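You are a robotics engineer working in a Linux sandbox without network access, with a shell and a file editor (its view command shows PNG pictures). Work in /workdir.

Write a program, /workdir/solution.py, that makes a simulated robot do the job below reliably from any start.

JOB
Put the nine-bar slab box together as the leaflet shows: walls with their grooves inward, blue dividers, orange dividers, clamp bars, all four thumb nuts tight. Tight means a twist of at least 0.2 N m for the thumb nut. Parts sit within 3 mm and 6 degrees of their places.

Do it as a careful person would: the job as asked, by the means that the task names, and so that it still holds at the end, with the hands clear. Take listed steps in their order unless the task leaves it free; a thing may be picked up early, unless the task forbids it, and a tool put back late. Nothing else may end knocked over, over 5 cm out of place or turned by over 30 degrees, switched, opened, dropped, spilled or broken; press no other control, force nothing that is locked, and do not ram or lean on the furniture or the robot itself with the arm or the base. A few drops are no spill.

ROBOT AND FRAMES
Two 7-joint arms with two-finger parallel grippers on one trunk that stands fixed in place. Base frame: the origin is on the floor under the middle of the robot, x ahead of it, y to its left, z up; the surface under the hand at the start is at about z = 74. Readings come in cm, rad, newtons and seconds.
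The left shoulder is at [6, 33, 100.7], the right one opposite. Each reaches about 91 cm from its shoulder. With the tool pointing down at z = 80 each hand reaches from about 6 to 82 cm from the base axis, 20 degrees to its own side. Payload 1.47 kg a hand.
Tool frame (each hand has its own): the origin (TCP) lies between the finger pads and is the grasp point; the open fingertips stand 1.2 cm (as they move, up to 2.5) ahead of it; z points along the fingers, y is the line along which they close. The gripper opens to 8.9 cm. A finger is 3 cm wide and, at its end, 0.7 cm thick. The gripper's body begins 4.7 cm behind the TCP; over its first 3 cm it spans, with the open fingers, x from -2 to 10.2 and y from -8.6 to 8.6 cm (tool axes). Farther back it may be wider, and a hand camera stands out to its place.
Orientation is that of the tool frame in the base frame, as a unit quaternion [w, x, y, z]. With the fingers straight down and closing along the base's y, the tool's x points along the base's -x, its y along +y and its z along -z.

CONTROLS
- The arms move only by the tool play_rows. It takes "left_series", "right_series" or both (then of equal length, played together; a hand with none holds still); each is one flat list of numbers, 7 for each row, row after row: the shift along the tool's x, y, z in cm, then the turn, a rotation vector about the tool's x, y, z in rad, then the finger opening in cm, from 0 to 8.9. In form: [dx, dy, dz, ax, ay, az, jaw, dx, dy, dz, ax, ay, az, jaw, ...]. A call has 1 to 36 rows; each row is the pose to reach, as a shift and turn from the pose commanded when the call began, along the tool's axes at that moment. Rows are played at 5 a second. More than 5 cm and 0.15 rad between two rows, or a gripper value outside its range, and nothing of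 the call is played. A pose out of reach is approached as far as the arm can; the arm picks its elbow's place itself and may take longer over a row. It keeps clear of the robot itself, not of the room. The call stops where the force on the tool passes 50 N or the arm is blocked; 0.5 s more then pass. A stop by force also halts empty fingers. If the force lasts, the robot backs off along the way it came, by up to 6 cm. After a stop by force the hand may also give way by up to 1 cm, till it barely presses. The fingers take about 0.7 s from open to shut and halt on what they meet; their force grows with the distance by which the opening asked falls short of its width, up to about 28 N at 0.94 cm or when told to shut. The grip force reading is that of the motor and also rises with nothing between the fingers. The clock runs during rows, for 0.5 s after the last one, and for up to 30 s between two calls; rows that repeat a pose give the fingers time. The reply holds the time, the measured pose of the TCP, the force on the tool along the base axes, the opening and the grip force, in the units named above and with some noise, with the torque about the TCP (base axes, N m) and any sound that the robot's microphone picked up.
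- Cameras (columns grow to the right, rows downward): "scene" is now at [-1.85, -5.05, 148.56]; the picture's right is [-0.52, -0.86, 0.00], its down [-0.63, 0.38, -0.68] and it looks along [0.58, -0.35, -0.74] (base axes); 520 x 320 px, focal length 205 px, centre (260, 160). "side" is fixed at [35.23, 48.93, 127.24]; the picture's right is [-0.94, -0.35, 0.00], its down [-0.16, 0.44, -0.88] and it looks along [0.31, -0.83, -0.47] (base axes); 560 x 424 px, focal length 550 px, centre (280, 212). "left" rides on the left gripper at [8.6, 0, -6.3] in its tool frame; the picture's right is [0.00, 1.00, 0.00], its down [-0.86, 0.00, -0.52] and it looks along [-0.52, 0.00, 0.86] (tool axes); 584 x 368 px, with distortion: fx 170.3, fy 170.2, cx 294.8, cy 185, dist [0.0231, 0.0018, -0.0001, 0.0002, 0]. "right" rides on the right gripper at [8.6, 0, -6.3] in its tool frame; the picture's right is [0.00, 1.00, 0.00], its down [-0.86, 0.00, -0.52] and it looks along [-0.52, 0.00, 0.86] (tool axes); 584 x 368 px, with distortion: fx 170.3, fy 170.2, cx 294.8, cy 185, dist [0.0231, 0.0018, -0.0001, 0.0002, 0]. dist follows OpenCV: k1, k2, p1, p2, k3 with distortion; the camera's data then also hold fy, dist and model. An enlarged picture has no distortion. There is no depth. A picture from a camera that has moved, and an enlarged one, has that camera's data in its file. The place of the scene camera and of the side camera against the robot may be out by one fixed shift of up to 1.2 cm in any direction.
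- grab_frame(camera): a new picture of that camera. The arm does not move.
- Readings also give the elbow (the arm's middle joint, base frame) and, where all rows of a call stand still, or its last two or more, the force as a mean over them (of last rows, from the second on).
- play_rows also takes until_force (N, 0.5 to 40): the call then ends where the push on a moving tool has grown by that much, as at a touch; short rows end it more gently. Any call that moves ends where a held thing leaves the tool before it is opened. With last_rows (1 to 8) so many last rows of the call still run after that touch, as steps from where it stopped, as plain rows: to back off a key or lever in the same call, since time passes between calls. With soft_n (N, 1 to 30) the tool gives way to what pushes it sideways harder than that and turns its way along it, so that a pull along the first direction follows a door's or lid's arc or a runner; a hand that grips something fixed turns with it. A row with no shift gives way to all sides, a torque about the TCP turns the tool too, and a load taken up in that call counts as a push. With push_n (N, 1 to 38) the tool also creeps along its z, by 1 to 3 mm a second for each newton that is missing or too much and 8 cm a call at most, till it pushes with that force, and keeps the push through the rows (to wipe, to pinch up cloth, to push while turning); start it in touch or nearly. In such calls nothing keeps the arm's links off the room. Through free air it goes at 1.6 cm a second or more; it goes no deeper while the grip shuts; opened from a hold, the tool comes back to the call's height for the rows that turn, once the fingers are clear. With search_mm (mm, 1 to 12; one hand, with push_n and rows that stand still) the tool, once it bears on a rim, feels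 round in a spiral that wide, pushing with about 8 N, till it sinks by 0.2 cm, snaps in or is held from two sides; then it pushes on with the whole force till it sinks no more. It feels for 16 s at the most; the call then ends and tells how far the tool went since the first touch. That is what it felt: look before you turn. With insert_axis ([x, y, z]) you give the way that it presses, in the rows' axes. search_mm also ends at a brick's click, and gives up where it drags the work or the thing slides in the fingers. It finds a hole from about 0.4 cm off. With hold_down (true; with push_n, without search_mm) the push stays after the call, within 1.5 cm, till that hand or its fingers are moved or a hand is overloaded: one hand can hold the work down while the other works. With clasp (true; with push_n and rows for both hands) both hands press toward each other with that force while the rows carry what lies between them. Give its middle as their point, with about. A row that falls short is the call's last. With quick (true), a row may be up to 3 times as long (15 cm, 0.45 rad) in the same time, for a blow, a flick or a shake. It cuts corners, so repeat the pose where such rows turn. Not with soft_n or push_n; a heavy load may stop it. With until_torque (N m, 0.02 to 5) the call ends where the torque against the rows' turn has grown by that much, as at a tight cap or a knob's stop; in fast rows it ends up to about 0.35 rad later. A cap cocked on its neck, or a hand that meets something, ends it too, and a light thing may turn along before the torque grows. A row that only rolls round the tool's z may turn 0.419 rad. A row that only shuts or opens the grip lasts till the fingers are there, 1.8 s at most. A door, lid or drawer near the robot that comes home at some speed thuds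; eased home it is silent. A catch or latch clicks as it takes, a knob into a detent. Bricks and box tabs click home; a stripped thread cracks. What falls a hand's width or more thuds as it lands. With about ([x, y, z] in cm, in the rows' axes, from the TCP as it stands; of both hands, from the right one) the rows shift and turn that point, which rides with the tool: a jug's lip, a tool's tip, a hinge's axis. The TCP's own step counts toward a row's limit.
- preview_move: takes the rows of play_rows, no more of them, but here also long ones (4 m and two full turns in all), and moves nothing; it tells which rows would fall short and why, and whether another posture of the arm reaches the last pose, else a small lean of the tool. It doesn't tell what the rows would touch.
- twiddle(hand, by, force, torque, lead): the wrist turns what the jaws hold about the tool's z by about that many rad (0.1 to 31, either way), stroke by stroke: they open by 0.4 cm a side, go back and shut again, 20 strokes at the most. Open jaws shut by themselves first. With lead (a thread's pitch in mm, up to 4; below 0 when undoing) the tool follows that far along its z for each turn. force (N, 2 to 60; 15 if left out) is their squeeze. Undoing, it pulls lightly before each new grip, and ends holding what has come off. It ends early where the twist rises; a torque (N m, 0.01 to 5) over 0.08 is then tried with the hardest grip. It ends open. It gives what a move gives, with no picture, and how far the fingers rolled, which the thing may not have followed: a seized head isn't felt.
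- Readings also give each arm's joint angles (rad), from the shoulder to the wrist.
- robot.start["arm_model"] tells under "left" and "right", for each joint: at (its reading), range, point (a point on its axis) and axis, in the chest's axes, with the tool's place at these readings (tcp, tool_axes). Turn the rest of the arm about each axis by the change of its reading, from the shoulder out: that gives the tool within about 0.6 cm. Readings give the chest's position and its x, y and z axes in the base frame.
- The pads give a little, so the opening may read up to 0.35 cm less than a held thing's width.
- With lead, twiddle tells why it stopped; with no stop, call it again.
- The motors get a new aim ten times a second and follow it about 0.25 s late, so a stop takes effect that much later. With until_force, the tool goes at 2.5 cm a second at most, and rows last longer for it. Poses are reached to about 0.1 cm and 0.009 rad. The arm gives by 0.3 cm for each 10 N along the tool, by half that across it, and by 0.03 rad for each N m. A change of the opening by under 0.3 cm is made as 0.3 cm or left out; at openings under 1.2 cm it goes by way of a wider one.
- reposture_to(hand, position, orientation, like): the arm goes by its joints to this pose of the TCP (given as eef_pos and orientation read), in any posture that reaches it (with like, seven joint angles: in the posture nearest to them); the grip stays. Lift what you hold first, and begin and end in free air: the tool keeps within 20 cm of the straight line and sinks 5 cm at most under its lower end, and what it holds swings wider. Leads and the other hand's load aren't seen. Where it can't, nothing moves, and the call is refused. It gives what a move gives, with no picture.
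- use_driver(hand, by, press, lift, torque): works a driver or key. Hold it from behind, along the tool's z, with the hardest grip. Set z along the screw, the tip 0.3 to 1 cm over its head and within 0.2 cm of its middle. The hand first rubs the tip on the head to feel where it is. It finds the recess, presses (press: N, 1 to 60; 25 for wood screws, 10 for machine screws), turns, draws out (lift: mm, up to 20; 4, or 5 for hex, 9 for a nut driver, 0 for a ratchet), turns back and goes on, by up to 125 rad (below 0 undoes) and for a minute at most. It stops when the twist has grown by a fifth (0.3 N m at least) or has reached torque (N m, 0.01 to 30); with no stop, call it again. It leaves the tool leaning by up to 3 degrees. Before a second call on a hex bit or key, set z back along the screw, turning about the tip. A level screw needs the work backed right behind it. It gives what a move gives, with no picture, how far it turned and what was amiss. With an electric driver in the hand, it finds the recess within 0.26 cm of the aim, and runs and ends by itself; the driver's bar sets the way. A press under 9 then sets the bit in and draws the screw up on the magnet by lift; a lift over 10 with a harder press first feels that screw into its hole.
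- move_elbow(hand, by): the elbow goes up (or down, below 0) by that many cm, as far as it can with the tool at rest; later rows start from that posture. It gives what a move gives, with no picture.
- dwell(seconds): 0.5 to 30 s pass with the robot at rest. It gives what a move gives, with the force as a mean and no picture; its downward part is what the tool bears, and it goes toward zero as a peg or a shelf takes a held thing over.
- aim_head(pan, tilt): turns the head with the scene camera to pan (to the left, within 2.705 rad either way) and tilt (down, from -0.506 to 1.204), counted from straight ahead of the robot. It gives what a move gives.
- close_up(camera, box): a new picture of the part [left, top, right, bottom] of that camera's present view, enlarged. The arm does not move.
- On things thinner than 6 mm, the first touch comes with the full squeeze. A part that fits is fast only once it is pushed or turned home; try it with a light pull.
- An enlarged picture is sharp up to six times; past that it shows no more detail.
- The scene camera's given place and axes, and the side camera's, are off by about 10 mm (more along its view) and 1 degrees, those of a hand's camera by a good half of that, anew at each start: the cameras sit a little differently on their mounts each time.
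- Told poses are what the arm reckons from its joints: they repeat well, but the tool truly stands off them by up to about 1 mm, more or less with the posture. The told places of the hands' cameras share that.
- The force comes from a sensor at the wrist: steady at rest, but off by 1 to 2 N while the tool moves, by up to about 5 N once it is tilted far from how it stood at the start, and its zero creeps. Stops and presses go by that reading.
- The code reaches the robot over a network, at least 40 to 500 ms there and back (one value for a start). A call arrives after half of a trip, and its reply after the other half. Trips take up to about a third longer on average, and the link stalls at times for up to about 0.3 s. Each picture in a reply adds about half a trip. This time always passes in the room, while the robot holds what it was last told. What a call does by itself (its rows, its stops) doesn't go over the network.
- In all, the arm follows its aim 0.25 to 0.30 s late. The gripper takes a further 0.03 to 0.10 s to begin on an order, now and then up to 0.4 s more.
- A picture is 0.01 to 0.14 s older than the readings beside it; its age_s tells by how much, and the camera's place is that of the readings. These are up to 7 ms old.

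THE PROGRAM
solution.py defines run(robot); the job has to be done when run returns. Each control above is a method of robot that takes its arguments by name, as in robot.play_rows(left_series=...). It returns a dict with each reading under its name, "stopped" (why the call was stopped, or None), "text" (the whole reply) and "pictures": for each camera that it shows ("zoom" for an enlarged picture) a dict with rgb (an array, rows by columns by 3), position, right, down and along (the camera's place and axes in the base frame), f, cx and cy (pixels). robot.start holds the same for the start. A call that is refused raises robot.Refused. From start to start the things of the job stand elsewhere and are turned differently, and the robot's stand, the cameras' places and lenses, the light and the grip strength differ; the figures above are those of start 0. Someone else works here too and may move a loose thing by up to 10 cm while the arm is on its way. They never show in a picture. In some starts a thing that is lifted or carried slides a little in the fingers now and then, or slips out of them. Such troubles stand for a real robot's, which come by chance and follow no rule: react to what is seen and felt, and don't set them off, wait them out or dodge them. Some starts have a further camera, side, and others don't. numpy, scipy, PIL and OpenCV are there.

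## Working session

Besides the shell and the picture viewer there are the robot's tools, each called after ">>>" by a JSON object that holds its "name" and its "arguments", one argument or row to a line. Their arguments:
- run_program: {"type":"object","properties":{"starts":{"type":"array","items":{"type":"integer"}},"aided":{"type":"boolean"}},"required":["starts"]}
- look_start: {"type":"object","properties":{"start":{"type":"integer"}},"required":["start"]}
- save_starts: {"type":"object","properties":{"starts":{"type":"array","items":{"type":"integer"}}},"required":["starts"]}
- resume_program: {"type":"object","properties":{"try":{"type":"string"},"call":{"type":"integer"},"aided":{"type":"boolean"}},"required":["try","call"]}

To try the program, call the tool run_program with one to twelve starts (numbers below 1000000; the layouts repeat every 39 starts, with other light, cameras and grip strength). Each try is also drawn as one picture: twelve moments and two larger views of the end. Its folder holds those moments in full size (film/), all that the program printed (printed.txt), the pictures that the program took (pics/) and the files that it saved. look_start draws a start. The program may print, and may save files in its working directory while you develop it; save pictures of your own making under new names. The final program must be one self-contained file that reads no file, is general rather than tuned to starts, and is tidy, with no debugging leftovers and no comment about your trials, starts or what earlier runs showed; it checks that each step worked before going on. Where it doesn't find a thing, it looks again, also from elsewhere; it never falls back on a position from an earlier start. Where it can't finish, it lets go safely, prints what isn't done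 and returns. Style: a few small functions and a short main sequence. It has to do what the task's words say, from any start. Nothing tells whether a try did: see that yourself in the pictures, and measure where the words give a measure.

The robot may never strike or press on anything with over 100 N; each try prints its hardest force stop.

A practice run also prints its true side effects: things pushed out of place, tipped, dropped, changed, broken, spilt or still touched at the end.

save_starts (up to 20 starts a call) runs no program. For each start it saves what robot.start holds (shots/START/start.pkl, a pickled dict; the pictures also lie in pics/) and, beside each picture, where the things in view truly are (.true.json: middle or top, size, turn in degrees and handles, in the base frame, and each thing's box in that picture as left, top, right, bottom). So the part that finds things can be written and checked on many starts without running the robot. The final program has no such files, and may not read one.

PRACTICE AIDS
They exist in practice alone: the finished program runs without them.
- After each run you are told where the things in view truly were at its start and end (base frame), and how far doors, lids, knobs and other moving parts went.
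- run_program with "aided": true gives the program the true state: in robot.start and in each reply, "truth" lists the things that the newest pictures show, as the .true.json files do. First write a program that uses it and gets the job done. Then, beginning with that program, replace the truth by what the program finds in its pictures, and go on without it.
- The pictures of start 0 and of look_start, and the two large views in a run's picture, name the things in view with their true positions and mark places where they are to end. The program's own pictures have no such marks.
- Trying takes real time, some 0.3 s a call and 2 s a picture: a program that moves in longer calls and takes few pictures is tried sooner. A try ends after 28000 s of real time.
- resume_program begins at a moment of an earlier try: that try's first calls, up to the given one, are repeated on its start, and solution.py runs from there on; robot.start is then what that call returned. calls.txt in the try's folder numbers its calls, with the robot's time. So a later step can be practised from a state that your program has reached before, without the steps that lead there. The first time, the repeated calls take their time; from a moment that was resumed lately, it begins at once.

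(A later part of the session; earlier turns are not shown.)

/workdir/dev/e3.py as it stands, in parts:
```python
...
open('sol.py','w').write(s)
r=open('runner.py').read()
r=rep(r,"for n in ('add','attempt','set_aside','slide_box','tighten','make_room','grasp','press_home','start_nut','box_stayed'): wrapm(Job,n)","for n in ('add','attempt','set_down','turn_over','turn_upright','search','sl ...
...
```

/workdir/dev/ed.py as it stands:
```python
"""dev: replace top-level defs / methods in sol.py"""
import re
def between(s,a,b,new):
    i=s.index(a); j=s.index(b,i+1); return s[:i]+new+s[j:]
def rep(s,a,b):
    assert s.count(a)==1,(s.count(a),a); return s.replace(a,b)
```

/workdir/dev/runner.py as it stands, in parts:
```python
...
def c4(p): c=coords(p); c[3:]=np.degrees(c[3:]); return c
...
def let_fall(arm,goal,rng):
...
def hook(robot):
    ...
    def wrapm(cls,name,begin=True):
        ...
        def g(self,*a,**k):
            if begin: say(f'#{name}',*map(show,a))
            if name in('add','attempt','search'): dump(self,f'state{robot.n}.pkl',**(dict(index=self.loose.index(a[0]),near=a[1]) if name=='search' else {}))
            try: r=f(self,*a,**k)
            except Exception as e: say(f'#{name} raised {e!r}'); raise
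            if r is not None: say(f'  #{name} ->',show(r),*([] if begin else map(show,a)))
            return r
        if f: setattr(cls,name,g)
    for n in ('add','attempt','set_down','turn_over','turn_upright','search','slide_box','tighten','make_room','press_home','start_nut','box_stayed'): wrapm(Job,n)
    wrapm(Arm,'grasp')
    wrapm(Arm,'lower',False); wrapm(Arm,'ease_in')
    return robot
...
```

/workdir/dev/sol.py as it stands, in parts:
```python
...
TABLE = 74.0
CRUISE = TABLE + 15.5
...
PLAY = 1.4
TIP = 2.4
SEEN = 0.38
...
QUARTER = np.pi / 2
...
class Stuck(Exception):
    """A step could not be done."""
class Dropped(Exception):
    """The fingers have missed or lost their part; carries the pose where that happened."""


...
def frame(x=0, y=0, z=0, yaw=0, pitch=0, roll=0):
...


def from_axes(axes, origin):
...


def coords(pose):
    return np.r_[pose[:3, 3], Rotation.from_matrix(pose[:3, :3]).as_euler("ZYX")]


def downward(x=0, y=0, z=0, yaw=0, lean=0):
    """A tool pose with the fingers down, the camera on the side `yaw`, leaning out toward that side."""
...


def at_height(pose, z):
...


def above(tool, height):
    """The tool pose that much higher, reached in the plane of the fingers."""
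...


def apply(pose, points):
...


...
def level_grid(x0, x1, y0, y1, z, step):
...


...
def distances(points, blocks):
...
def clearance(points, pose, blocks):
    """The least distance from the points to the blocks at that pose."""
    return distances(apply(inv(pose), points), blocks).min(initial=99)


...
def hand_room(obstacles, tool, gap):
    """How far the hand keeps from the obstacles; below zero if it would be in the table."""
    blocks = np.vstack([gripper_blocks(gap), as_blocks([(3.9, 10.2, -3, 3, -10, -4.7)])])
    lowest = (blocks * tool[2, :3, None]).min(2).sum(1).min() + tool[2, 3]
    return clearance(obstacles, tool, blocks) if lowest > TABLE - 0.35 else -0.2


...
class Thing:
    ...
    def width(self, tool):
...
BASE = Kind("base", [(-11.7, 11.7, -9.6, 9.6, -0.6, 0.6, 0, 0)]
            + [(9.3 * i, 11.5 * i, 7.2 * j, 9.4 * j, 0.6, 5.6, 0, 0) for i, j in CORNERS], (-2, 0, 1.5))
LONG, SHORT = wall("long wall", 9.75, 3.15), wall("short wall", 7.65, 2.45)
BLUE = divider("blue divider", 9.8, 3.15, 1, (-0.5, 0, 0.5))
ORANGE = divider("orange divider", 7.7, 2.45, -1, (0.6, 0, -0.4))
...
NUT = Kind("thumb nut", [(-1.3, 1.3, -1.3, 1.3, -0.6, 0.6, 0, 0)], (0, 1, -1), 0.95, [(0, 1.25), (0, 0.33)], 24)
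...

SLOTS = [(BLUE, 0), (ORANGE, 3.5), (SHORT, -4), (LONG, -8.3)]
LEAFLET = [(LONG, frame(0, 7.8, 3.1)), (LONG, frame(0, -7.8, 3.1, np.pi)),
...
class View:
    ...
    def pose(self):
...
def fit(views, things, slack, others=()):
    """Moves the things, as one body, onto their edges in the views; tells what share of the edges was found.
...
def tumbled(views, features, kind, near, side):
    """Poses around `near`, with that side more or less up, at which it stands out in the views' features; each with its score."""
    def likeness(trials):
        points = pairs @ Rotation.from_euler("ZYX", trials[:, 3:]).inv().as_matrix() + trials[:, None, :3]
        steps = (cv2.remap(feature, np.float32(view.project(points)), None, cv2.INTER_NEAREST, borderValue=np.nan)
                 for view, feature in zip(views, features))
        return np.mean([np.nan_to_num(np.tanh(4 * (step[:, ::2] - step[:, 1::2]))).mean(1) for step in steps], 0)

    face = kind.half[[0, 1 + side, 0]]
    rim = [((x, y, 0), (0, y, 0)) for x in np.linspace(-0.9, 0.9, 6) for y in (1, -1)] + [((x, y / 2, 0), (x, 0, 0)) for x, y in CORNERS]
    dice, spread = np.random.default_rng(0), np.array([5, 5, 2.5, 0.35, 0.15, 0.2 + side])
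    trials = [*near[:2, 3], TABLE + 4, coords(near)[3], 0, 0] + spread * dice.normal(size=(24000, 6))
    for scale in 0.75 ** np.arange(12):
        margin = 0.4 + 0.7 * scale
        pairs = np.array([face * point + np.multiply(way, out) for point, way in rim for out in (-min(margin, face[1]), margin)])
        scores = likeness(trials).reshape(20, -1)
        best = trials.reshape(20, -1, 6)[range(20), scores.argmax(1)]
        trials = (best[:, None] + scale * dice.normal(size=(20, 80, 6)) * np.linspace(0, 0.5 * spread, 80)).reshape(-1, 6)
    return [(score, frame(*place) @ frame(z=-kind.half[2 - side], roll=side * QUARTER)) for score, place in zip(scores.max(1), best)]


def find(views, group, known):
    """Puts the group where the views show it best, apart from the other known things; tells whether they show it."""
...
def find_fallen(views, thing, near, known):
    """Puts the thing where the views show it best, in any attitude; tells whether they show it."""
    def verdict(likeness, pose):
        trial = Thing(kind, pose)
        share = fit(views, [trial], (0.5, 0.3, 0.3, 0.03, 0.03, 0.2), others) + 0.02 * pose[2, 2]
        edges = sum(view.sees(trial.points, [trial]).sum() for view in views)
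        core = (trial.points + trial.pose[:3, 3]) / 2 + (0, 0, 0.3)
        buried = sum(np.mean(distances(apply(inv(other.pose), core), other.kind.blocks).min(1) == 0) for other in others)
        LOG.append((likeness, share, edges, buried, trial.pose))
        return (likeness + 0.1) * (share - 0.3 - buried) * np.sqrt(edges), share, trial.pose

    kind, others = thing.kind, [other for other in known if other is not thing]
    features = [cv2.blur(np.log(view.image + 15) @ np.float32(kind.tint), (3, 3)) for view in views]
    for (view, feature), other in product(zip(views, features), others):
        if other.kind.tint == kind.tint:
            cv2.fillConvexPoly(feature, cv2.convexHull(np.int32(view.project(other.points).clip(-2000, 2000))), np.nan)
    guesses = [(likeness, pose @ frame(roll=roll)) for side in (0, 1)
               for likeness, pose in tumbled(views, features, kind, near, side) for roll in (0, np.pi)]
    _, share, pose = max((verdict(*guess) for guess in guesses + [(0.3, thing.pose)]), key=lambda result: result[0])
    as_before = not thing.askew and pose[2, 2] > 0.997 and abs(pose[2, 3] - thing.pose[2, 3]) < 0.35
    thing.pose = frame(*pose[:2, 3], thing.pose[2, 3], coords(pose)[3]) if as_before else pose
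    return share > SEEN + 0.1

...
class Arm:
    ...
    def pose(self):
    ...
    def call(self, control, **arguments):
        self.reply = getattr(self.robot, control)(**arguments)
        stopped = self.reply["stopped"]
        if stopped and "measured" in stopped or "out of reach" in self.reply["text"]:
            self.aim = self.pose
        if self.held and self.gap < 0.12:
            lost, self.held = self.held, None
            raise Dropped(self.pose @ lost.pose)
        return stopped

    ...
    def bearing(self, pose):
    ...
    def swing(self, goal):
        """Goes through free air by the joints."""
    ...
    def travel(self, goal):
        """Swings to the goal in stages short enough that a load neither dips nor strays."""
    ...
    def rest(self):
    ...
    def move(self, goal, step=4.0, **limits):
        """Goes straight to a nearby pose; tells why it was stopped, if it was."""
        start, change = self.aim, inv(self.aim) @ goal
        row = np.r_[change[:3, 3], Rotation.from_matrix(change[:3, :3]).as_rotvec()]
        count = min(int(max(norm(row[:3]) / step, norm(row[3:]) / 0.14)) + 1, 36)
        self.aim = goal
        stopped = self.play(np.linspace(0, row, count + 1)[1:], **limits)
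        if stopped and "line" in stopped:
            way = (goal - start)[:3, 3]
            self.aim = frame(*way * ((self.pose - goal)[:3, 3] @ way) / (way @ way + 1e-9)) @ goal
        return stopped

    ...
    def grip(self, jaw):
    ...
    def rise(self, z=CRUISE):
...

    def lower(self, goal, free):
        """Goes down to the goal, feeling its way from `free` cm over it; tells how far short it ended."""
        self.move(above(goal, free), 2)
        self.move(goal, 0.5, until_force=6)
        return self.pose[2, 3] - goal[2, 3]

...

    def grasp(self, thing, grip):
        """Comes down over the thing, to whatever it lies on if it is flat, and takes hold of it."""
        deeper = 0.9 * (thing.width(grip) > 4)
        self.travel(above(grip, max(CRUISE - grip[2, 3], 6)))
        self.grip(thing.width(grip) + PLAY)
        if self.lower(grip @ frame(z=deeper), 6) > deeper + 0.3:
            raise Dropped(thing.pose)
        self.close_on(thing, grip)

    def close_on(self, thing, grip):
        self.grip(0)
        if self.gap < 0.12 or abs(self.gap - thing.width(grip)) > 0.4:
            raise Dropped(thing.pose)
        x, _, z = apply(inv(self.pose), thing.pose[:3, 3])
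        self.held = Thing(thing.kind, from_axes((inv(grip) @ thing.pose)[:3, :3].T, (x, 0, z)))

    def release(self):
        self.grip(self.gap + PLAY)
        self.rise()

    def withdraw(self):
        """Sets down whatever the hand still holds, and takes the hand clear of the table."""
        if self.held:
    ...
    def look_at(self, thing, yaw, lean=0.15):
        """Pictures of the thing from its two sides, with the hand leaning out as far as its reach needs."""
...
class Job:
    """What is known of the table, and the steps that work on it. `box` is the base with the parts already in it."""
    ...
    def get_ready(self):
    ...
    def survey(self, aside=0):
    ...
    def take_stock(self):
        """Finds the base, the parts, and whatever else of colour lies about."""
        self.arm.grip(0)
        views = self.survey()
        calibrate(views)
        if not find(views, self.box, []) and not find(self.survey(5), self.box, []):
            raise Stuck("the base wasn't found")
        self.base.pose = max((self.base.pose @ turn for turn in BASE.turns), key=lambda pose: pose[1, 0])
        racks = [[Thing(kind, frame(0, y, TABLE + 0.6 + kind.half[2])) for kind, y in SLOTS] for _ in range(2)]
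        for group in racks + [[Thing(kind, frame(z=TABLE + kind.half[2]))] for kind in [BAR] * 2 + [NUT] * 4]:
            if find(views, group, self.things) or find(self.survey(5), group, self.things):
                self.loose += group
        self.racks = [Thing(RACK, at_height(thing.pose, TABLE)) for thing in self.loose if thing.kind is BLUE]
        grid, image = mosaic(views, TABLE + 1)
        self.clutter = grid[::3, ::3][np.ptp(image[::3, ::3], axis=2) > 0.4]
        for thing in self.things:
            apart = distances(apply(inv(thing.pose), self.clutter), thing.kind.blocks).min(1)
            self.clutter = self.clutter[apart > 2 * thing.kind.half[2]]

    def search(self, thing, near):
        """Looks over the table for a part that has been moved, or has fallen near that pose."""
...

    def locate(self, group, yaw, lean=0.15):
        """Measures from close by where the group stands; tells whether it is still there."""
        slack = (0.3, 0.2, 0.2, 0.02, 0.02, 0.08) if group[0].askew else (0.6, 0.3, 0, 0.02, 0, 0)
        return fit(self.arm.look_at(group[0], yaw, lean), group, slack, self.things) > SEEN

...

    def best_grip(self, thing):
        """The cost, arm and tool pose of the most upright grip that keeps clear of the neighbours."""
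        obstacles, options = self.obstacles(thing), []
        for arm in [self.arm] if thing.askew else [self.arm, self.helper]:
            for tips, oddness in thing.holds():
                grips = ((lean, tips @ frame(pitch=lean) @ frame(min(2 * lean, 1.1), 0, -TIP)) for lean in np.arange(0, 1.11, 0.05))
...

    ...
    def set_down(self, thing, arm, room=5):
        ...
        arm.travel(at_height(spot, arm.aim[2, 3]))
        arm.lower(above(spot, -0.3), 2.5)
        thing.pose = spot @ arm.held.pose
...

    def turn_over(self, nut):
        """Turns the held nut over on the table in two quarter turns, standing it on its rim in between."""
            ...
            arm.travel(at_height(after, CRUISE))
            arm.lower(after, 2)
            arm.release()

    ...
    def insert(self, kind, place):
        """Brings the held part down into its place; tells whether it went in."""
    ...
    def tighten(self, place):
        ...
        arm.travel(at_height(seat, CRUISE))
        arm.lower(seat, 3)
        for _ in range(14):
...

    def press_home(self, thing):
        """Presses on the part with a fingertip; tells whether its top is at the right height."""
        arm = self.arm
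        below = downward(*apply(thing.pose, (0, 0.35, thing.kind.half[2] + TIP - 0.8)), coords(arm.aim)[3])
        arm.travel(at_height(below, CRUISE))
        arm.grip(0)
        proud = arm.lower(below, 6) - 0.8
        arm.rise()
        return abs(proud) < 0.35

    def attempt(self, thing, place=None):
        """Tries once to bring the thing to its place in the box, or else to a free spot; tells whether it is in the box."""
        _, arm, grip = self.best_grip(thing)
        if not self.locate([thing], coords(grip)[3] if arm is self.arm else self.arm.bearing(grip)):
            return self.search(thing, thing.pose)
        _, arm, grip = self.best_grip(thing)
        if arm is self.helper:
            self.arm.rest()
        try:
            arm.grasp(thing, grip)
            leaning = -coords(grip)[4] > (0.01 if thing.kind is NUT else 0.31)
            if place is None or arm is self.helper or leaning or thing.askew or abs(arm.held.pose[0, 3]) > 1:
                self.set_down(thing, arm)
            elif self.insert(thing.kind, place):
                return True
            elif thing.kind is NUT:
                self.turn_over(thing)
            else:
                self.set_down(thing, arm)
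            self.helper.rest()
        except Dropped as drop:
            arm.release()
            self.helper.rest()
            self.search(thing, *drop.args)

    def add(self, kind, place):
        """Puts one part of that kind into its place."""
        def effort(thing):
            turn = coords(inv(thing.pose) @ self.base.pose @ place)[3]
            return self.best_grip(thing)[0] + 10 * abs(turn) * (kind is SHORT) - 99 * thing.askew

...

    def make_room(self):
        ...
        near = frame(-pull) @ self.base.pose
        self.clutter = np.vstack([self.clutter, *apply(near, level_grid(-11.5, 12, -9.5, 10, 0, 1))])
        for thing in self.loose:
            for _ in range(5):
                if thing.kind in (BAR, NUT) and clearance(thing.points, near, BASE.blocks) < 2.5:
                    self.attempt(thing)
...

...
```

```bash
cd /workdir/dev && cat > e4.py <<'E'
from ed import *
s=open('sol.py').read()
s=rep(s,'''    return np.r_[pose[:3, 3], Rotation.from_matrix(pose[:3, :3]).as_euler("ZYX")]''','''    return np.r_[pose[:3, 3], np.arctan2([pose[1, 0], -pose[2, 0], pose[2, 1]], [pose[0, 0], norm(pose[:2, 0]), pose[2, 2]])]''')
s=rep(s,'''SLOTS = [(BLUE, 0), (ORANGE, 3.5), (SHORT, -4), (LONG, -8.3)]''','''RACKED = {BLUE: 0, ORANGE: 3.5, SHORT: -4, LONG: -8.3}''')
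s=rep(s,"for kind, y in SLOTS]","for kind, y in RACKED.items()]")
s=rep(s,'''    return [(score, frame(*place) @ frame(z=-kind.half[2 - side], roll=side * QUARTER)) for score, place in zip(scores.max(1), best)]
''','''    scores = scores.max(1)
    return [(score, frame(*place) @ frame(z=-kind.half[2 - side], roll=side * QUARTER))
            for score, place in zip(scores, best) if score == scores[norm(best - place, axis=1) < 0.5].max()]
''')
s=rep(s,'''for likeness, pose in tumbled(views, features, kind, near, side) for roll in (0, np.pi)]''','''for likeness, pose in tumbled(views, features, kind, near, side) for roll in (0, np.pi)
               if kind in RACKED or np.cos(roll) * pose[2, 2] > 0]''')
s=between(s,'    def locate(self, group','    def best_grip(','''    def locate(self, thing, yaw):
        """Measures from close by how a loose part stands, and which way up; tells whether it is still there."""
        views, flipped = self.arm.look_at(thing, yaw), Thing(thing.kind, thing.pose @ downward())
        slack = (0.3, 0.2, 0.2, 0.02, 0.02, 0.08) if thing.askew else (0.6, 0.3, 0, 0.02, 0, 0)
        others = [other for other in self.things if other is not thing]
        share = fit(views, [thing], slack, others)
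        if thing.kind in RACKED and fit(views, [flipped], slack, others) > max(share, SEEN) + 0.05:
            thing.pose = flipped.pose
        return share > SEEN

    def locate_box(self, yaw, lean=0.15):
        for aside in (0, 5, -5):
            if fit(self.arm.look_at(self.base, yaw, lean), self.box, (0.6, 0.3, 0, 0.02, 0, 0), self.things) > SEEN:
                return
            find(self.survey(aside), self.box, self.things)
        raise Stuck("the box can't be made out")

''')
s=between(s,'    def grasp(self, thing, grip):','    def release(self):','''    def grasp(self, thing, grip):
        """Comes down over the thing, to whatever it lies on if it is flat; tells whether the fingers got hold of it."""
        deeper = 0.9 * (thing.width(grip) > 4)
        self.travel(above(grip, max(CRUISE - grip[2, 3], 6)))
        self.grip(thing.width(grip) + PLAY)
        return self.lower(grip @ frame(z=deeper)) < deeper + 0.3 and self.close_on(thing, grip)

    def close_on(self, thing, grip):
        self.grip(0)
        if self.gap > 0.12 and abs(self.gap - thing.width(grip)) < 0.4:
            x, _, z = apply(inv(self.pose), thing.pose[:3, 3])
            self.held = Thing(thing.kind, from_axes((inv(grip) @ thing.pose)[:3, :3].T, (x, 0, z)))
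        return self.held is not None

    def touch(self, spot):
        """Presses the shut fingertips on that spot; tells how far over it they met something."""
        below = downward(*spot + (0, 0, TIP - 0.8), coords(self.aim)[3])
        self.travel(at_height(below, CRUISE))
        self.grip(0)
        return self.lower(below) - 0.8

''')
s=rep(s,"def lower(self, goal, free):","def lower(self, goal, free=6):")
s=rep(s,"arm.lower(above(spot, -0.3), 2.5)","arm.lower(above(spot, -0.5))")
s=rep(s,"arm.lower(after, 2)","arm.lower(after)")
s=rep(s,"arm.lower(seat, 3)","arm.lower(seat)")
open('sol.py','w').write(s)
E
python e4.py; grep -n "def best_grip" sol.py; sed -n '/def best_grip/,/def tool_for/p' sol.py
```

```text
698:    def best_grip(self, thing):
    def best_grip(self, thing):
        """The cost, arm and tool pose of the most upright grip that keeps clear of the neighbours."""
        obstacles, options = self.obstacles(thing), []
        for arm in [self.arm] if thing.askew else [self.arm, self.helper]:
            for tips, oddness in thing.holds():
                grips = ((lean, tips @ frame(pitch=lean) @ frame(min(2 * lean, 1.1), 0, -TIP)) for lean in np.arange(0, 1.11, 0.05))
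                for lean, grip in islice((each for each in grips if arm.reaches(each[1])), 1):
                    room = hand_room(obstacles, grip, thing.width(grip) + PLAY)
                    options.append((3 / (min(room, 1.3) + 0.3) + 5 * lean + 0.1 * arm.twist(grip) + oddness, arm, grip))
            if options:
                return min(options, key=lambda option: option[0])
        raise Stuck(f"the {thing.kind.name} is out of reach")

    def free_spot(self, thing, arm, room):
        """A tool pose that stands the held thing on bare table within easy reach."""
        def merit(tool):
            pose = tool @ arm.held.pose
            brink = apply(pose, thing.kind.strokes)[..., 0].min() - 26
            return min(room, brink, clearance(obstacles, pose, thing.kind.blocks)) - 0.02 * norm(tool - arm.aim)

        obstacles = self.obstacles(thing)[::3]
        _, _, z, _, pitch, _ = coords(frame(z=TABLE + thing.kind.half[2]) @ inv(arm.held.pose))
        spots = [frame(x, y, z) for x, y in product(range(34, 66, 3), range(-64, 4, 3))]
        tools = [downward(*spot[:3, 3], arm.bearing(spot) + turn, -pitch) for spot in spots if 31 < self.arm.radius(spot) < 66
                 for turn in ([0] if thing.kind.round else np.linspace(-QUARTER, QUARTER, 5))]
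        return max(filter(arm.reaches, tools), key=merit)

    def set_down(self, thing, arm, room=5):
        arm.rise(CRUISE + 4 * thing.askew)
        if arm.held.pose[2, 2] > -0.3:
            self.turn_upright(thing)
        spot = self.free_spot(thing, arm, room)
        arm.travel(at_height(spot, arm.aim[2, 3]))
        arm.lower(above(spot, -0.5))
        thing.pose = spot @ arm.held.pose
        arm.release()

    def turn_over(self, nut):
        """Turns the held nut over on the table in two quarter turns, standing it on its rim in between."""
        arm = self.arm
        self.set_down(nut, arm, 16)
        for heights in ((0.7, 1.2), (1.3, 0.8)):
            before, after = (downward(*nut.pose[:2, 3], TABLE + z, arm.bearing(nut.pose) - QUARTER, lean) @ frame(z=-TIP)
                             for z, lean in zip(heights, (-0.52, 1.05)))
            arm.grasp(nut, before)
            arm.rise()
            arm.travel(at_height(after, CRUISE))
            arm.lower(after)
            arm.release()

    def turn_upright(self, thing):
        """Has the other hand take the held part by its end and roll it upright; then takes it back by its top."""
        arm, helper, kind = self.arm, self.helper, thing.kind
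        along = arm.held.pose[:3, 0]
        arm.travel(downward(46, -10, TABLE + 22, np.copysign(QUARTER, arm.held.pose[0, 3] - 1), -np.arctan(along[2] / along[0])))
        thing.pose = arm.pose @ arm.held.pose
        end = frame(yaw=np.pi * (thing.pose[1, 0] < 0)) @ downward(kind.half[0], lean=-QUARTER)
        try:
            helper.grip(4)
            helper.swing(thing.pose @ end @ frame(z=-7))
            helper.move(thing.pose @ end, until_force=6)
            helper.close_on(thing, thing.pose @ end)
            arm.grip(arm.gap + PLAY)
            arm.rise(TABLE + 34)
            thing.pose = frame(*coords(thing.pose)[:4])
            helper.swing(thing.pose @ end)
            top = downward(z=kind.half[2] - kind.bite + TIP)
            arm.grasp(thing, min((thing.pose @ turn @ top for turn in BASE.turns), key=lambda grip: grip[1, 0]))
        finally:
            helper.grip(4)
            helper.move(helper.aim @ frame(z=-7))
            helper.swing(helper.home)

    def tool_for(self, kind, place, hold):
```

```bash
cd /workdir/dev && cat > e5.py <<'E'
from ed import *
s=open('sol.py').read()
s=s.replace('Dropped','Lost')
s=rep(s,'"""The fingers have missed or lost their part; carries the pose where that happened."""','"""A part is gone from its spot or from the fingers; carries the pose where it last was."""')
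s=rep(s,'''    """The least distance from the points to the blocks at that pose."""
    return distances(apply(inv(pose), points), blocks).min(initial=99)''','''    """Each point's distance from the blocks at that pose."""
    return distances(apply(inv(pose), points), blocks).min(1)''')
s=rep(s,"return clearance(obstacles, tool, blocks) if","return clearance(obstacles, tool, blocks).min() if")
s=rep(s,"np.mean(distances(apply(inv(other.pose), core), other.kind.blocks).min(1) == 0)","np.mean(clearance(core, other.pose, other.kind.blocks) == 0)")
s=rep(s,'''            apart = distances(apply(inv(thing.pose), self.clutter), thing.kind.blocks).min(1)
            self.clutter = self.clutter[apart > 2 * thing.kind.half[2]]
''','''            self.clutter = self.clutter[clearance(self.clutter, thing.pose, thing.kind.blocks) > 2 * thing.kind.half[2]]
''')
s=rep(s,"clearance(obstacles, pose, thing.kind.blocks))","clearance(obstacles, pose, thing.kind.blocks).min())")
s=rep(s,"clearance(thing.points, near, BASE.blocks) < 2.5","clearance(thing.points, near, BASE.blocks).min() < 2.5")
s=rep(s,"level_grid(-11.5, 12, -9.5, 10, 0, 1)","level_grid(-11.5, 12, -9.5, 10, -0.9, 1)")
s=rep(s,'''        stopped = self.reply["stopped"]
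        if stopped and "measured" in stopped or "out of reach" in self.reply["text"]:
            self.aim = self.pose
        if self.held and self.gap < 0.12:''','''        stopped = self.reply["stopped"] or ""
        if "measured" in stopped or "out of reach" in self.reply["text"]:
            self.aim = self.pose
        if self.held and (self.gap < 0.12 or "left the tool" in stopped):''')
s=rep(s,'if stopped and "line" in stopped:','if "line" in stopped:')
s=between(s,'    def grasp(self, thing, grip):','    def release(self):','''    def grasp(self, thing, grip):
        """Comes down over the thing, to whatever it lies on if it is flat, and takes hold of it."""
        deeper = 0.9 * (thing.width(grip) > 4)
        self.travel(above(grip, max(CRUISE - grip[2, 3], 6)))
        self.grip(thing.width(grip) + PLAY)
        if self.lower(grip @ frame(z=deeper)) > deeper + 0.3:
            raise Lost(thing.pose)
        self.close_on(thing, grip)

    def close_on(self, thing, grip):
        self.grip(0)
        if self.gap < 0.12 or abs(self.gap - thing.width(grip)) > 0.4:
            raise Lost(thing.pose)
        x, _, z = apply(inv(self.pose), thing.pose[:3, 3])
        self.held = Thing(thing.kind, from_axes((inv(grip) @ thing.pose)[:3, :3].T, (x, 0, z)))

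    def touch(self, spot, lean=0):
        """Presses the shut fingertips on that spot; tells how far over it they met something."""
        below = downward(*spot, coords(self.aim)[3], lean) @ frame(z=0.8 - TIP)
        self.travel(at_height(below, CRUISE))
        self.grip(0)
        return self.lower(below) - 0.8

''')
s=between(s,'    def press_home(self, thing):','    def add(self, kind','''    def press_home(self, thing):
        """Presses on the part; tells whether its top is at the right height."""
        proud = self.arm.touch(apply(thing.pose, (0, 0.35, thing.kind.half[2])))
        self.arm.rise()
        return abs(proud) < 0.35

    def drag_clear(self, thing, grip):
        """Draws a part that can't be gripped where it lies toward open space, under the fingertips."""
        arm, obstacles = self.arm, self.obstacles(thing)
        pulls = (frame(3 * np.cos(way), 3 * np.sin(way)) for way in coords(thing.pose)[3] + QUARTER * np.array([1, -1, 0, 2]))
        pull = min(pulls, key=lambda pull: round(np.exp(-clearance(obstacles, pull @ thing.pose, thing.kind.blocks)).sum()))
        arm.release()
        arm.touch(apply(thing.pose, apply(inv(thing.pose), grip[:3, 3]) * (1, 0, 0)), -coords(grip)[4])
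        arm.move(pull @ arm.aim, 0.5, push_n=4, until_force=12)
        arm.aim = arm.pose

    def pick_up(self, thing):
        """Looks at the part and grasps it; tells with which arm."""
        _, arm, grip = self.best_grip(thing)
        self.locate(thing, coords(grip)[3] if arm is self.arm else self.arm.bearing(grip))
        cost, arm, grip = self.best_grip(thing)
        if arm is self.helper:
            self.arm.rest()
        if thing.kind is not NUT or thing.pose[2, 2] > 0.85:
            with suppress(Lost):
                arm.grasp(thing, grip)
                return arm
        if arm is self.arm and (thing.askew or cost > 7):
            self.drag_clear(thing, grip)
        raise Lost(thing.pose)

    def attempt(self, thing, place=None):
        """Tries once to bring the part to its place in the box, or else to a free spot; tells whether it is in the box."""
        try:
            arm = self.pick_up(thing)
            leaning = -coords(arm.aim)[4] > (0.03 if thing.kind is NUT else 0.33)
            if place is None or arm is self.helper or leaning or thing.askew or abs(arm.held.pose[0, 3]) > 1:
                self.set_down(thing, arm)
            elif self.insert(thing.kind, place):
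                return True
            elif thing.kind is NUT:
                self.turn_over(thing)
            else:
                self.set_down(thing, arm)
            self.helper.rest()
        except Lost as lost:
            self.helper.withdraw()
            self.arm.withdraw()
            self.search(thing, *lost.args)
        return False

''')
s=rep(s,'''which way up; tells whether it is still there."""''','''which way up."""''')
s=rep(s,'''            thing.pose = flipped.pose
        return share > SEEN
''','''            thing.pose = flipped.pose
        elif share < SEEN:
            raise Lost(thing.pose)
''')
s=rep(s,"            helper.grip(4)\n            helper.swing(thing","            helper.grip(6)\n            helper.swing(thing")
open('sol.py','w').write(s)
r=open('runner.py').read()
r=rep(r,"'turn_upright',","'turn_upright','drag_clear',")
r=rep(r,"say(f'#{name} raised {e!r}')","say(f'#{name} raised',type(e).__name__,*map(show,e.args))")
open('runner.py','w').write(r)
E
python e5.py && cat > nuts1.py <<'E'
"""practice fixture: nut turning and nut drops on the bare table"""
import sys; sys.path.insert(0,'/workdir/dev')
from runner import *
def run(robot):
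    robot=hook(robot); rng=np.random.default_rng(1)
    def tell(t,w):
        job.arm.look_at(t,0); u=min((u for u in robot.truth if u['name']=='thumb nut'),key=lambda u:norm(u['centre'][:2]-t.pose[:2,3])); print(w,c4(t.pose)[[0,1,2,5]].round(1),u['centre'],u['tilt'])
    try:
        job=Job(robot); a=job.arm; job.get_ready(); job.take_stock()
        t=min((t for t in job.loose if t.kind is NUT),key=lambda t:job.best_grip(t)[0])
        job.attempt(t)
        for k in range(2):
            job.pick_up(t); job.turn_over(t); tell(t,'turned')
        for k in range(2):
            yaw=a.bearing(t.pose)-QUARTER
            b,c=(downward(*t.pose[:2,3],TABLE+z,yaw+dy,lean)@frame(z=-TIP) for z,lean,dy in((.7,-.52,0),(1.2,1.05,.6*k)))
            a.grasp(t,b); a.rise(); a.travel(at_height(c,CRUISE)); a.lower(c); a.release(); tell(t,'rim')
            job.search(t,frame(2,3)@t.pose); tell(t,'found')
            for _ in range(2): job.attempt(t); tell(t,'attempt')
        for k in range(5):
            try:
                job.pick_up(t); a.rise(); let_fall(a,downward(*job.base.pose[:2,3]+rng.normal(size=2)*3,92,0),rng)
            except Lost as l:
                a.withdraw(); job.search(t,*l.args); tell(t,'dropped')
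    except Exception: robot.say(traceback.format_exc()); print(traceback.format_exc()[-300:])
E
cp nuts1.py ../solution.py; python t13.py '022_*46'
```

```text
[ 1.    2.    3.    0.4  -0.3   3.14] [ 1.    2.    3.    0.4  -0.3   3.14] [[ 0.  0. -1.  9.]
 [ 0. -1. -0.  0.]
 [-1.  0. -0.  0.]
 [ 0.  0.  0.  1.]]
46_189 short  90 0.1s cost 3.3 room 1.25 right 5.0 [-39.  29. -99.   1. -18.  -4.] [ -0.1   0.    1.8 180.    2.9 -90. ]
46_242 short  90 0.1s cost 3.5 room 1.02 right 5.0 [-69.   6. -80.  -1.  -1.  -3.] [ 1.5  0.   1.8 -0.  -0.  90. ]
46_296 orange 46 0.1s cost 9.4 room 0.00 right 0.3 [-59.  90. -13.  -6.   5.  50.] [  0.    0.    2.2 180.   -0.  180. ]
46_349 orange 90 0.1s cost 11.5 room 0.00 right 4.9 [-65.  -9. -76.   3.   0.   0.] [ 3.  -0.   2.3 -0.   0.  90. ]
```

>>> {"name": "run_program", "arguments": {
  "starts": [48,45],
  "aided": true
}}

```text
start 48: the program ran to its end; ended at 212 s after 102 calls; force stops 0; side effects: none; picture: runs/025_start48/film.png
truly, at the start (base frame, cm): slab box base middle [70.2, -29.4, 78.1], turned -92.0 degrees; long wall middle [68.9, -11.7, 77.1], turned 0.0 degrees; long wall middle [68.9, -45.1, 77.1], turned -180.0 degrees; short wall middle [68.9, -7.4, 77.1], turned 0.0 degrees; short wall middle [68.9, -49.4, 77.1], turned -180.0 degrees; blue divider middle [68.9, -3.4, 77.1], turned 0.0 degrees; blue divider middle [68.9, -53.4, 77.1], turned -180.0 degrees; orange divider middle [68.9, 0.1, 77.1], turned 0.0 degrees; orange divider middle [68.9, -56.9, 77.1], turned -180.0 degrees; clamp bar middle [57.0, -27.3, 74.5], turned -88.0 degrees; clamp bar middle [52.3, -28.4, 74.5], turned -87.0 degrees; thumb nut middle [52.4, -55.7, 74.6], turned 138.0 degrees; thumb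 nut middle [41.9, -19.3, 74.6], turned 154.0 degrees; thumb nut middle [41.5, -46.2, 74.6], turned -124.0 degrees; thumb nut middle [47.9, -46.0, 74.6], turned -153.0 degrees; green soap strip middle [54.9, 40.3, 74.7], turned -1.0 degrees
truly, at the end (base frame, cm): 
humb nut'),key=lambda u:norm(u['centre'][:2]-t.pose[:2,3])); print(w,c4(t.pose)[[0,1,2,5]].round(1),u['centre'],u['tilt'])
                            ~~~^^^^^^^^^^^^^^^^^^^^^^^^^^^^^^^^^^^^^^^^^^^^^^^^^^^^^^^^^^^^^^^^^^^^^^^^^^^^^^^^^^^^^^^^^^^^^^^^^^^^
ValueError: min() iterable argument is empty

start 45: the program ran to its end; ended at 215 s after 97 calls; force stops 0; side effects: none; picture: runs/025_start45/film.png
truly, at the start (base frame, cm): slab box base middle [71.4, -28.4, 78.1], turned -90.0 degrees; long wall middle [68.9, -11.7, 77.1], turned 0.0 degrees; long wall middle [68.9, -45.1, 77.1], turned -180.0 degrees; short wall middle [68.9, -7.4, 77.1], turned 0.0 degrees; short wall middle [68.9, -49.4, 77.1], turned -180.0 degrees; blue divider middle [68.9, -3.4, 77.1], turned 0.0 degrees; blue divider middle [68.9, -53.4, 77.1], turned -180.0 degrees; orange divider middle [68.9, 0.1, 77.1], turned 0.0 degrees; orange divider middle [68.9, -56.9, 77.1], turned -180.0 degrees; clamp bar middle [54.3, -24.3, 74.5], turned -93.0 degrees; clamp bar middle [42.1, -26.3, 74.5], turned 101.0 degrees; thumb nut middle [66.5, 6.2, 74.6], turned -82.0 degrees; thumb nut middle [53.5, -7.9, 74.6], turned -19.0 degrees; thumb nut middle [49.8, -44.9, 74.6], turned -145.0 degrees; thumb nut middle [54.8, -40.0, 74.6], turned -80.0 degrees; green soap strip middle [54.9, 9.8, 74.7], turned 0.0 degrees
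truly, at the end (base frame, cm): slab box base middle [71.4, -28.4, 78.1], turned -90.0 degrees; long wall middle [68.9, -11.7, 77.1], turned 0.0 degrees; long wall middle [68.9, -45.1, 77.1], turned -180.0 degrees; short wall middle [68.9, -7.4, 77.1], turned 0.0 degrees; short wall middle [68.9, -49.4, 77.1], turned -180.0 degrees; blue divider middle [68.9, -3.4, 77.1], turned 0.0 degrees; blue divider middle [68.9, -53.4, 77.1], turned -180.0 degrees; orange divider middle [68.9, 0.1, 77.1], turned 0.0 degrees; orange divider middle [68.9, -56.9, 77.1], turned -180.0 degrees; clamp bar middle [54.3, -24.3, 74.5], turned -93.0 degrees; clamp bar middle [42.1, -26.3, 74.5], turned 101.0 degrees; thumb nut middle [66.5, 6.2, 74.6], turned -82.0 degrees; thumb nut middle [53.5, -7.9, 74.6], turned -19.0 degrees; thumb nut middle [42.4, -61.0, 74.6], turned 97.0 degrees; thumb nut middle [54.8, -40.0, 74.6], turned -80.0 degrees; green soap strip middle [54.9, 40.3, 74.7], turned -1.0 degrees
 in travel
    self.travel(straight)
    ~~~~~~~~~~~^^^^^^^^^^
  File "/workdir/dev/sol.py", line 507, in travel
    self.swing(goal)
    ~~~~~~~~~~^^^^^^
  File "/workdir/dev/sol.py", line 494, in swing
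    raise Stuck("the arm met something on its way")
sol.Stuck: the arm met something on its way
```

```bash
cd /workdir/dev && W=200 ./lg 025_start48 | awk '/#turn_over/{p=1} p' | head -48;  W=260 ./lg 025_start45 | awk '/#turn_over/{p=1} p' | head -30 | tail -18
```

```text
#turn_over thumb nut@[43. -37. 74.6 8.6]
#set_down thumb nut@[43. -37. 74.6 8.6] right 16
56 play_ p=[42.9,-37.0,89.55] a=-6.4,0.2,0.0 F=[0.1,-0.2,-0.7] T=[0.03,0.01,0.0] g=2.52
57 repos p=[43.04,-19.12,89.49] a=17.1,-0.1,-0.2 F=[0.1,0.6,-0.3] T=[-0.07,0.01,0.0] g=2.52
58 repos p=[43.0,-10.12,89.47] a=29.0,0.2,0.2 F=[-0.1,0.0,-0.9] T=[0.0,-0.02,0.0] g=2.52
59 repos p=[42.98,-1.09,89.52] a=40.7,-0.0,-0.1 F=[-0.3,0.1,-0.7] T=[-0.01,-0.04,0.0] g=2.52
60 play_ p=[42.98,-0.94,82.21] a=40.7,-0.0,-0.1 F=[-0.1,0.0,-0.9] T=[0.0,-0.02,0.0] g=2.52
61 play_ p=[43.0,-0.99,76.62] a=40.7,-0.0,-0.1 F=[-0.4,0.1,-0.1] T=[0.0,-0.02,0.0] g=2.52 stopped in row 13 (right hand): the force on the tool changed by as much as was asked; the commanded pose now
 #lower -> 0.49 [43. -1. 76.13 40.86 0 180]
62 play_ p=[43.01,-0.99,76.62] a=40.7,-0.0,-0.1 F=[-0.2,-0.1,-0.4] T=[0.02,-0.03,0.0] g=3.92
63 play_ p=[43.01,-1.01,89.49] a=40.7,-0.0,0.0 F=[-0.1,0.1,-0.9] T=[-0.01,-0.01,0.0] g=3.92
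#grasp thumb nut@[43. -1. 74.6 55.9] [43.82 -1.87 76.78 -49.14 29.79 180]
64 repos p=[43.41,-1.41,89.5] a=-4.1,-14.9,-0.1 F=[0.3,0.0,-0.4] T=[0.0,0.06,0.0] g=3.92
65 repos p=[43.79,-1.86,89.47] a=-49.3,-29.6,-0.0 F=[0.2,0.1,-0.2] T=[0.0,0.02,0.01] g=3.92
66 play_ p=[43.78,-1.84,89.49] a=-48.9,-29.6,0.1 F=[0.2,0.3,-0.1] T=[-0.03,0.02,0.02] g=3.92
67 play_ p=[43.82,-1.84,82.78] a=-49.0,-29.5,0.1 F=[-0.1,0.0,-0.1] T=[0.0,-0.02,-0.01] g=3.92
68 play_ p=[43.85,-1.84,76.88] a=-49.0,-29.6,0.1 F=[-0.5,-0.3,2.6] T=[-0.02,0.07,-0.02] g=3.96
 #lower -> 0.10 [43.82 -1.87 76.78 -49.14 29.79 180]
69 play_ p=[43.91,-1.89,76.94] a=-49.0,-29.5,0.1 F=[0.1,-0.9,4.6] T=[-0.02,0.05,0.02] g=2.52
70 play_ p=[43.73,-1.88,89.44] a=-49.1,-29.9,-0.0 F=[0.3,0.4,-0.6] T=[-0.03,0.04,0.03] g=2.52
71 repos p=[43.29,-1.28,89.52] a=-50.5,-7.5,0.0 F=[0.1,0.1,-1.0] T=[0.0,0.0,0.0] g=2.52
72 repos p=[42.73,-0.58,89.51] a=-46.2,15.1,0.2 F=[-0.5,0.1,-0.8] T=[-0.01,-0.07,0.0] g=2.52
73 repos p=[42.25,0.02,89.44] a=-41.1,37.4,-0.2 F=[-0.3,0.3,-0.8] T=[-0.04,-0.06,0.0] g=2.52
74 repos p=[41.74,0.64,89.5] a=-49.4,60.1,0.2 F=[0.2,0.3,-1.0] T=[-0.06,-0.03,-0.05] g=2.52
75 play_ p=[41.75,0.65,82.39] a=-49.6,60.0,0.4 F=[-0.1,-0.1,-0.7] T=[-0.01,-0.04,0.02] g=2.52
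76 play_ p=[41.71,0.64,76.57] a=-49.3,60.0,0.2 F=[-0.4,0.4,0.4] T=[-0.08,-0.05,-0.01] g=2.52 stopped in row 12 (right hand): the force on the tool changed by as much as was asked; the commanded pose n
 #lower -> 0.18 [41.67 0.61 76.39 -49.14 -60.16 180]
77 play_ p=[41.71,0.63,76.57] a=-49.3,60.0,0.2 F=[-0.2,-0.1,-0.6] T=[-0.04,-0.06,0.03] g=3.92
78 play_ p=[41.61,0.63,89.5] a=-49.3,59.9,0.2 F=[-0.2,0.0,-0.6] T=[-0.04,-0.06,0.02] g=3.92
#grasp thumb nut@[43. -1. 74.6 55.9] [43.82 -1.87 77.38 -49.14 29.79 180]
79 repos p=[42.18,0.01,89.47] a=-41.3,37.6,0.1 F=[0.1,0.4,-0.7] T=[-0.06,-0.03,-0.03] g=3.92
80 repos p=[42.72,-0.63,89.48] a=-46.3,15.1,-0.2 F=[0.0,0.0,-0.6] T=[-0.01,-0.02,0.0] g=3.92
81 repos p=[43.3,-1.29,89.51] a=-50.5,-7.4,0.1 F=[0.3,-0.2,-0.2] T=[0.04,0.04,-0.01] g=3.92
82 repos p=[43.77,-1.79,89.43] a=-48.9,-29.8,-0.2 F=[0.4,-0.2,-0.1] T=[0.04,0.06,0.0] g=3.92
83 play_ p=[43.79,-1.83,89.43] a=-48.9,-29.8,-0.2 F=[0.3,-0.3,-0.2] T=[0.05,0.04,0.0] g=3.92
84 play_ p=[43.78,-1.9,83.36] a=-49.1,-29.9,-0.1 F=[-0.1,0.0,0.2] T=[-0.01,-0.03,-0.01] g=3.92
85 play_ p=[43.82,-1.91,77.35] a=-49.0,-29.8,-0.2 F=[0.4,0.0,0.0] T=[0.01,0.05,0.01] g=3.92
 #lower -> -0.03 [43.82 -1.87 77.38 -49.14 29.79 180]
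86 play_ p=[43.82,-1.91,77.37] a=-49.0,-29.8,-0.2 F=[0.4,-0.1,-0.1] T=[0.03,0.05,0.01] g=2.52
87 play_ p=[43.78,-1.85,89.43] a=-49.0,-29.8,-0.1 F=[-0.1,-0.3,-0.7] T=[0.07,0.01,-0.02] g=2.52
88 repos p=[43.29,-1.31,89.44] a=-50.2,-7.4,0.2 F=[-0.3,-0.2,-0.7] T=[0.04,-0.03,-0.01] g=2.52
89 repos p=[42.71,-0.55,89.48] a=-46.4,15.3,-0.1 F=[0.3,0.0,-0.8] T=[0.0,0.04,-0.01] g=2.52
90 repos p=[42.18,0.03,89.48] a=-41.0,37.4,-0.2 F=[-0.1,0.0,-0.6] T=[0.01,-0.01,0.02] g=2.52
91 repos p=[41.7,0.6,89.48] a=-49.1,60.3,0.1 F=[-0.4,0.0,-0.9] T=[-0.02,-0.07,0.04] g=2.52
92 play_ p=[41.7,0.67,82.02] a=-49.0,60.2,0.0 F=[-0.3,0.2,-0.7] T=[-0.02,-0.04,0.01] g=2.52
93 play_ p=[41.72,0.65,76.58] a=-49.0,60.2,0.0 F=[0.0,0.3,0.2] T=[-0.05,-0.04,0.0] g=2.52 stopped in row 13 (right hand): the force on the tool changed by as much as was asked; the commanded pose now
 #lower -> 0.59 [41.67 0.61 75.99 -49.14 -60.16 180]
94 play_ p=[41.71,0.64,76.57] a=-49.0,60.2,0.0 F=[-0.4,0.0,-0.4] T=[-0.02,-0.05,0.04] g=3.92
64 play_ p=[42.37,-62.05,89.5] a=-126.9,-29.7,0.2 F=[1.2,-0.6,-0.4] T=[0.11,0.13,0.1] g=3.96
65 play_ p=[42.32,-62.04,82.78] a=-127.0,-29.8,0.2 F=[0.7,-0.9,-0.2] T=[0.12,0.08,0.08] g=3.96
66 play_ p=[42.37,-62.06,76.81] a=-126.9,-29.7,0.2 F=[0.2,-1.5,0.8] T=[0.11,0.09,0.09] g=3.96
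 #lower -> 0.03 [42.34 -62. 76.78 -127.11 29.79 180]
67 play_ p=[42.37,-62.01,76.89] a=-127.0,-29.8,-0.0 F=[-0.1,-0.8,2.6] T=[0.15,0.1,0.09] g=2.51
68 play_ p=[42.3,-62.02,89.48] a=-127.0,-29.7,0.0 F=[0.7,-0.8,-1.1] T=[0.14,0.05,0.07] g=2.51
69 repos p=[42.86,-61.34,89.47] a=-128.0,-7.2,0.1 F=[0.2,-0.6,-0.5] T=[0.09,0.02,0.0] g=2.51
70 repos p=[43.35,-60.73,89.47] a=-124.4,15.2,0.0 F=[-0.3,0.0,-0.5] T=[-0.01,-0.05,0.0] g=2.51
71 repos p=[43.85,-60.09,89.5] a=-118.3,37.5,-0.1 F=[-1.2,0.2,-0.9] T=[-0.06,-0.12,0.09] g=2.51
72 repos p=[44.29,-59.37,89.46] a=-127.0,60.3,-0.1 F=[-1.5,0.0,-1.1] T=[-0.08,-0.06,0.14] g=2.51
73 play_ p=[44.39,-59.36,82.47] a=-127.1,60.4,0.0 F=[-1.8,-0.1,-1.3] T=[-0.08,-0.08,0.16] g=2.51
74 play_ p=[44.34,-59.38,76.53] a=-127.1,60.4,0.0 F=[-2.2,-0.2,1.3] T=[-0.08,-0.05,0.16] g=2.51
 #lower -> 0.14 [44.32 -59.39 76.39 -127.11 -60.16 180]
75 play_ p=[44.33,-59.36,76.48] a=-127.0,60.3,-0.1 F=[-2.8,0.3,1.5] T=[-0.1,-0.06,0.12] g=3.93
76 play_ p=[44.29,-59.35,89.5] a=-126.9,60.2,-0.2 F=[-1.5,-0.1,-1.2] T=[-0.1,-0.03,0.12] g=3.96
#grasp thumb nut@[43.1 -61. 74.6 157.9] [42.34 -62. 77.38 -127.11 29.79 180]
77 repos p=[43.85,-60.03,89.5] a=-119.3,37.5,0.3 F=[-1.2,0.2,-0.6] T=[-0.08,-0.11,0.09] g=3.93
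78 repos p=[43.32,-60.63,89.53] a=-124.8,15.2,0.1 F=[-0.9,0.0,-0.2] T=[0.0,-0.11,0.01] g=3.96
```

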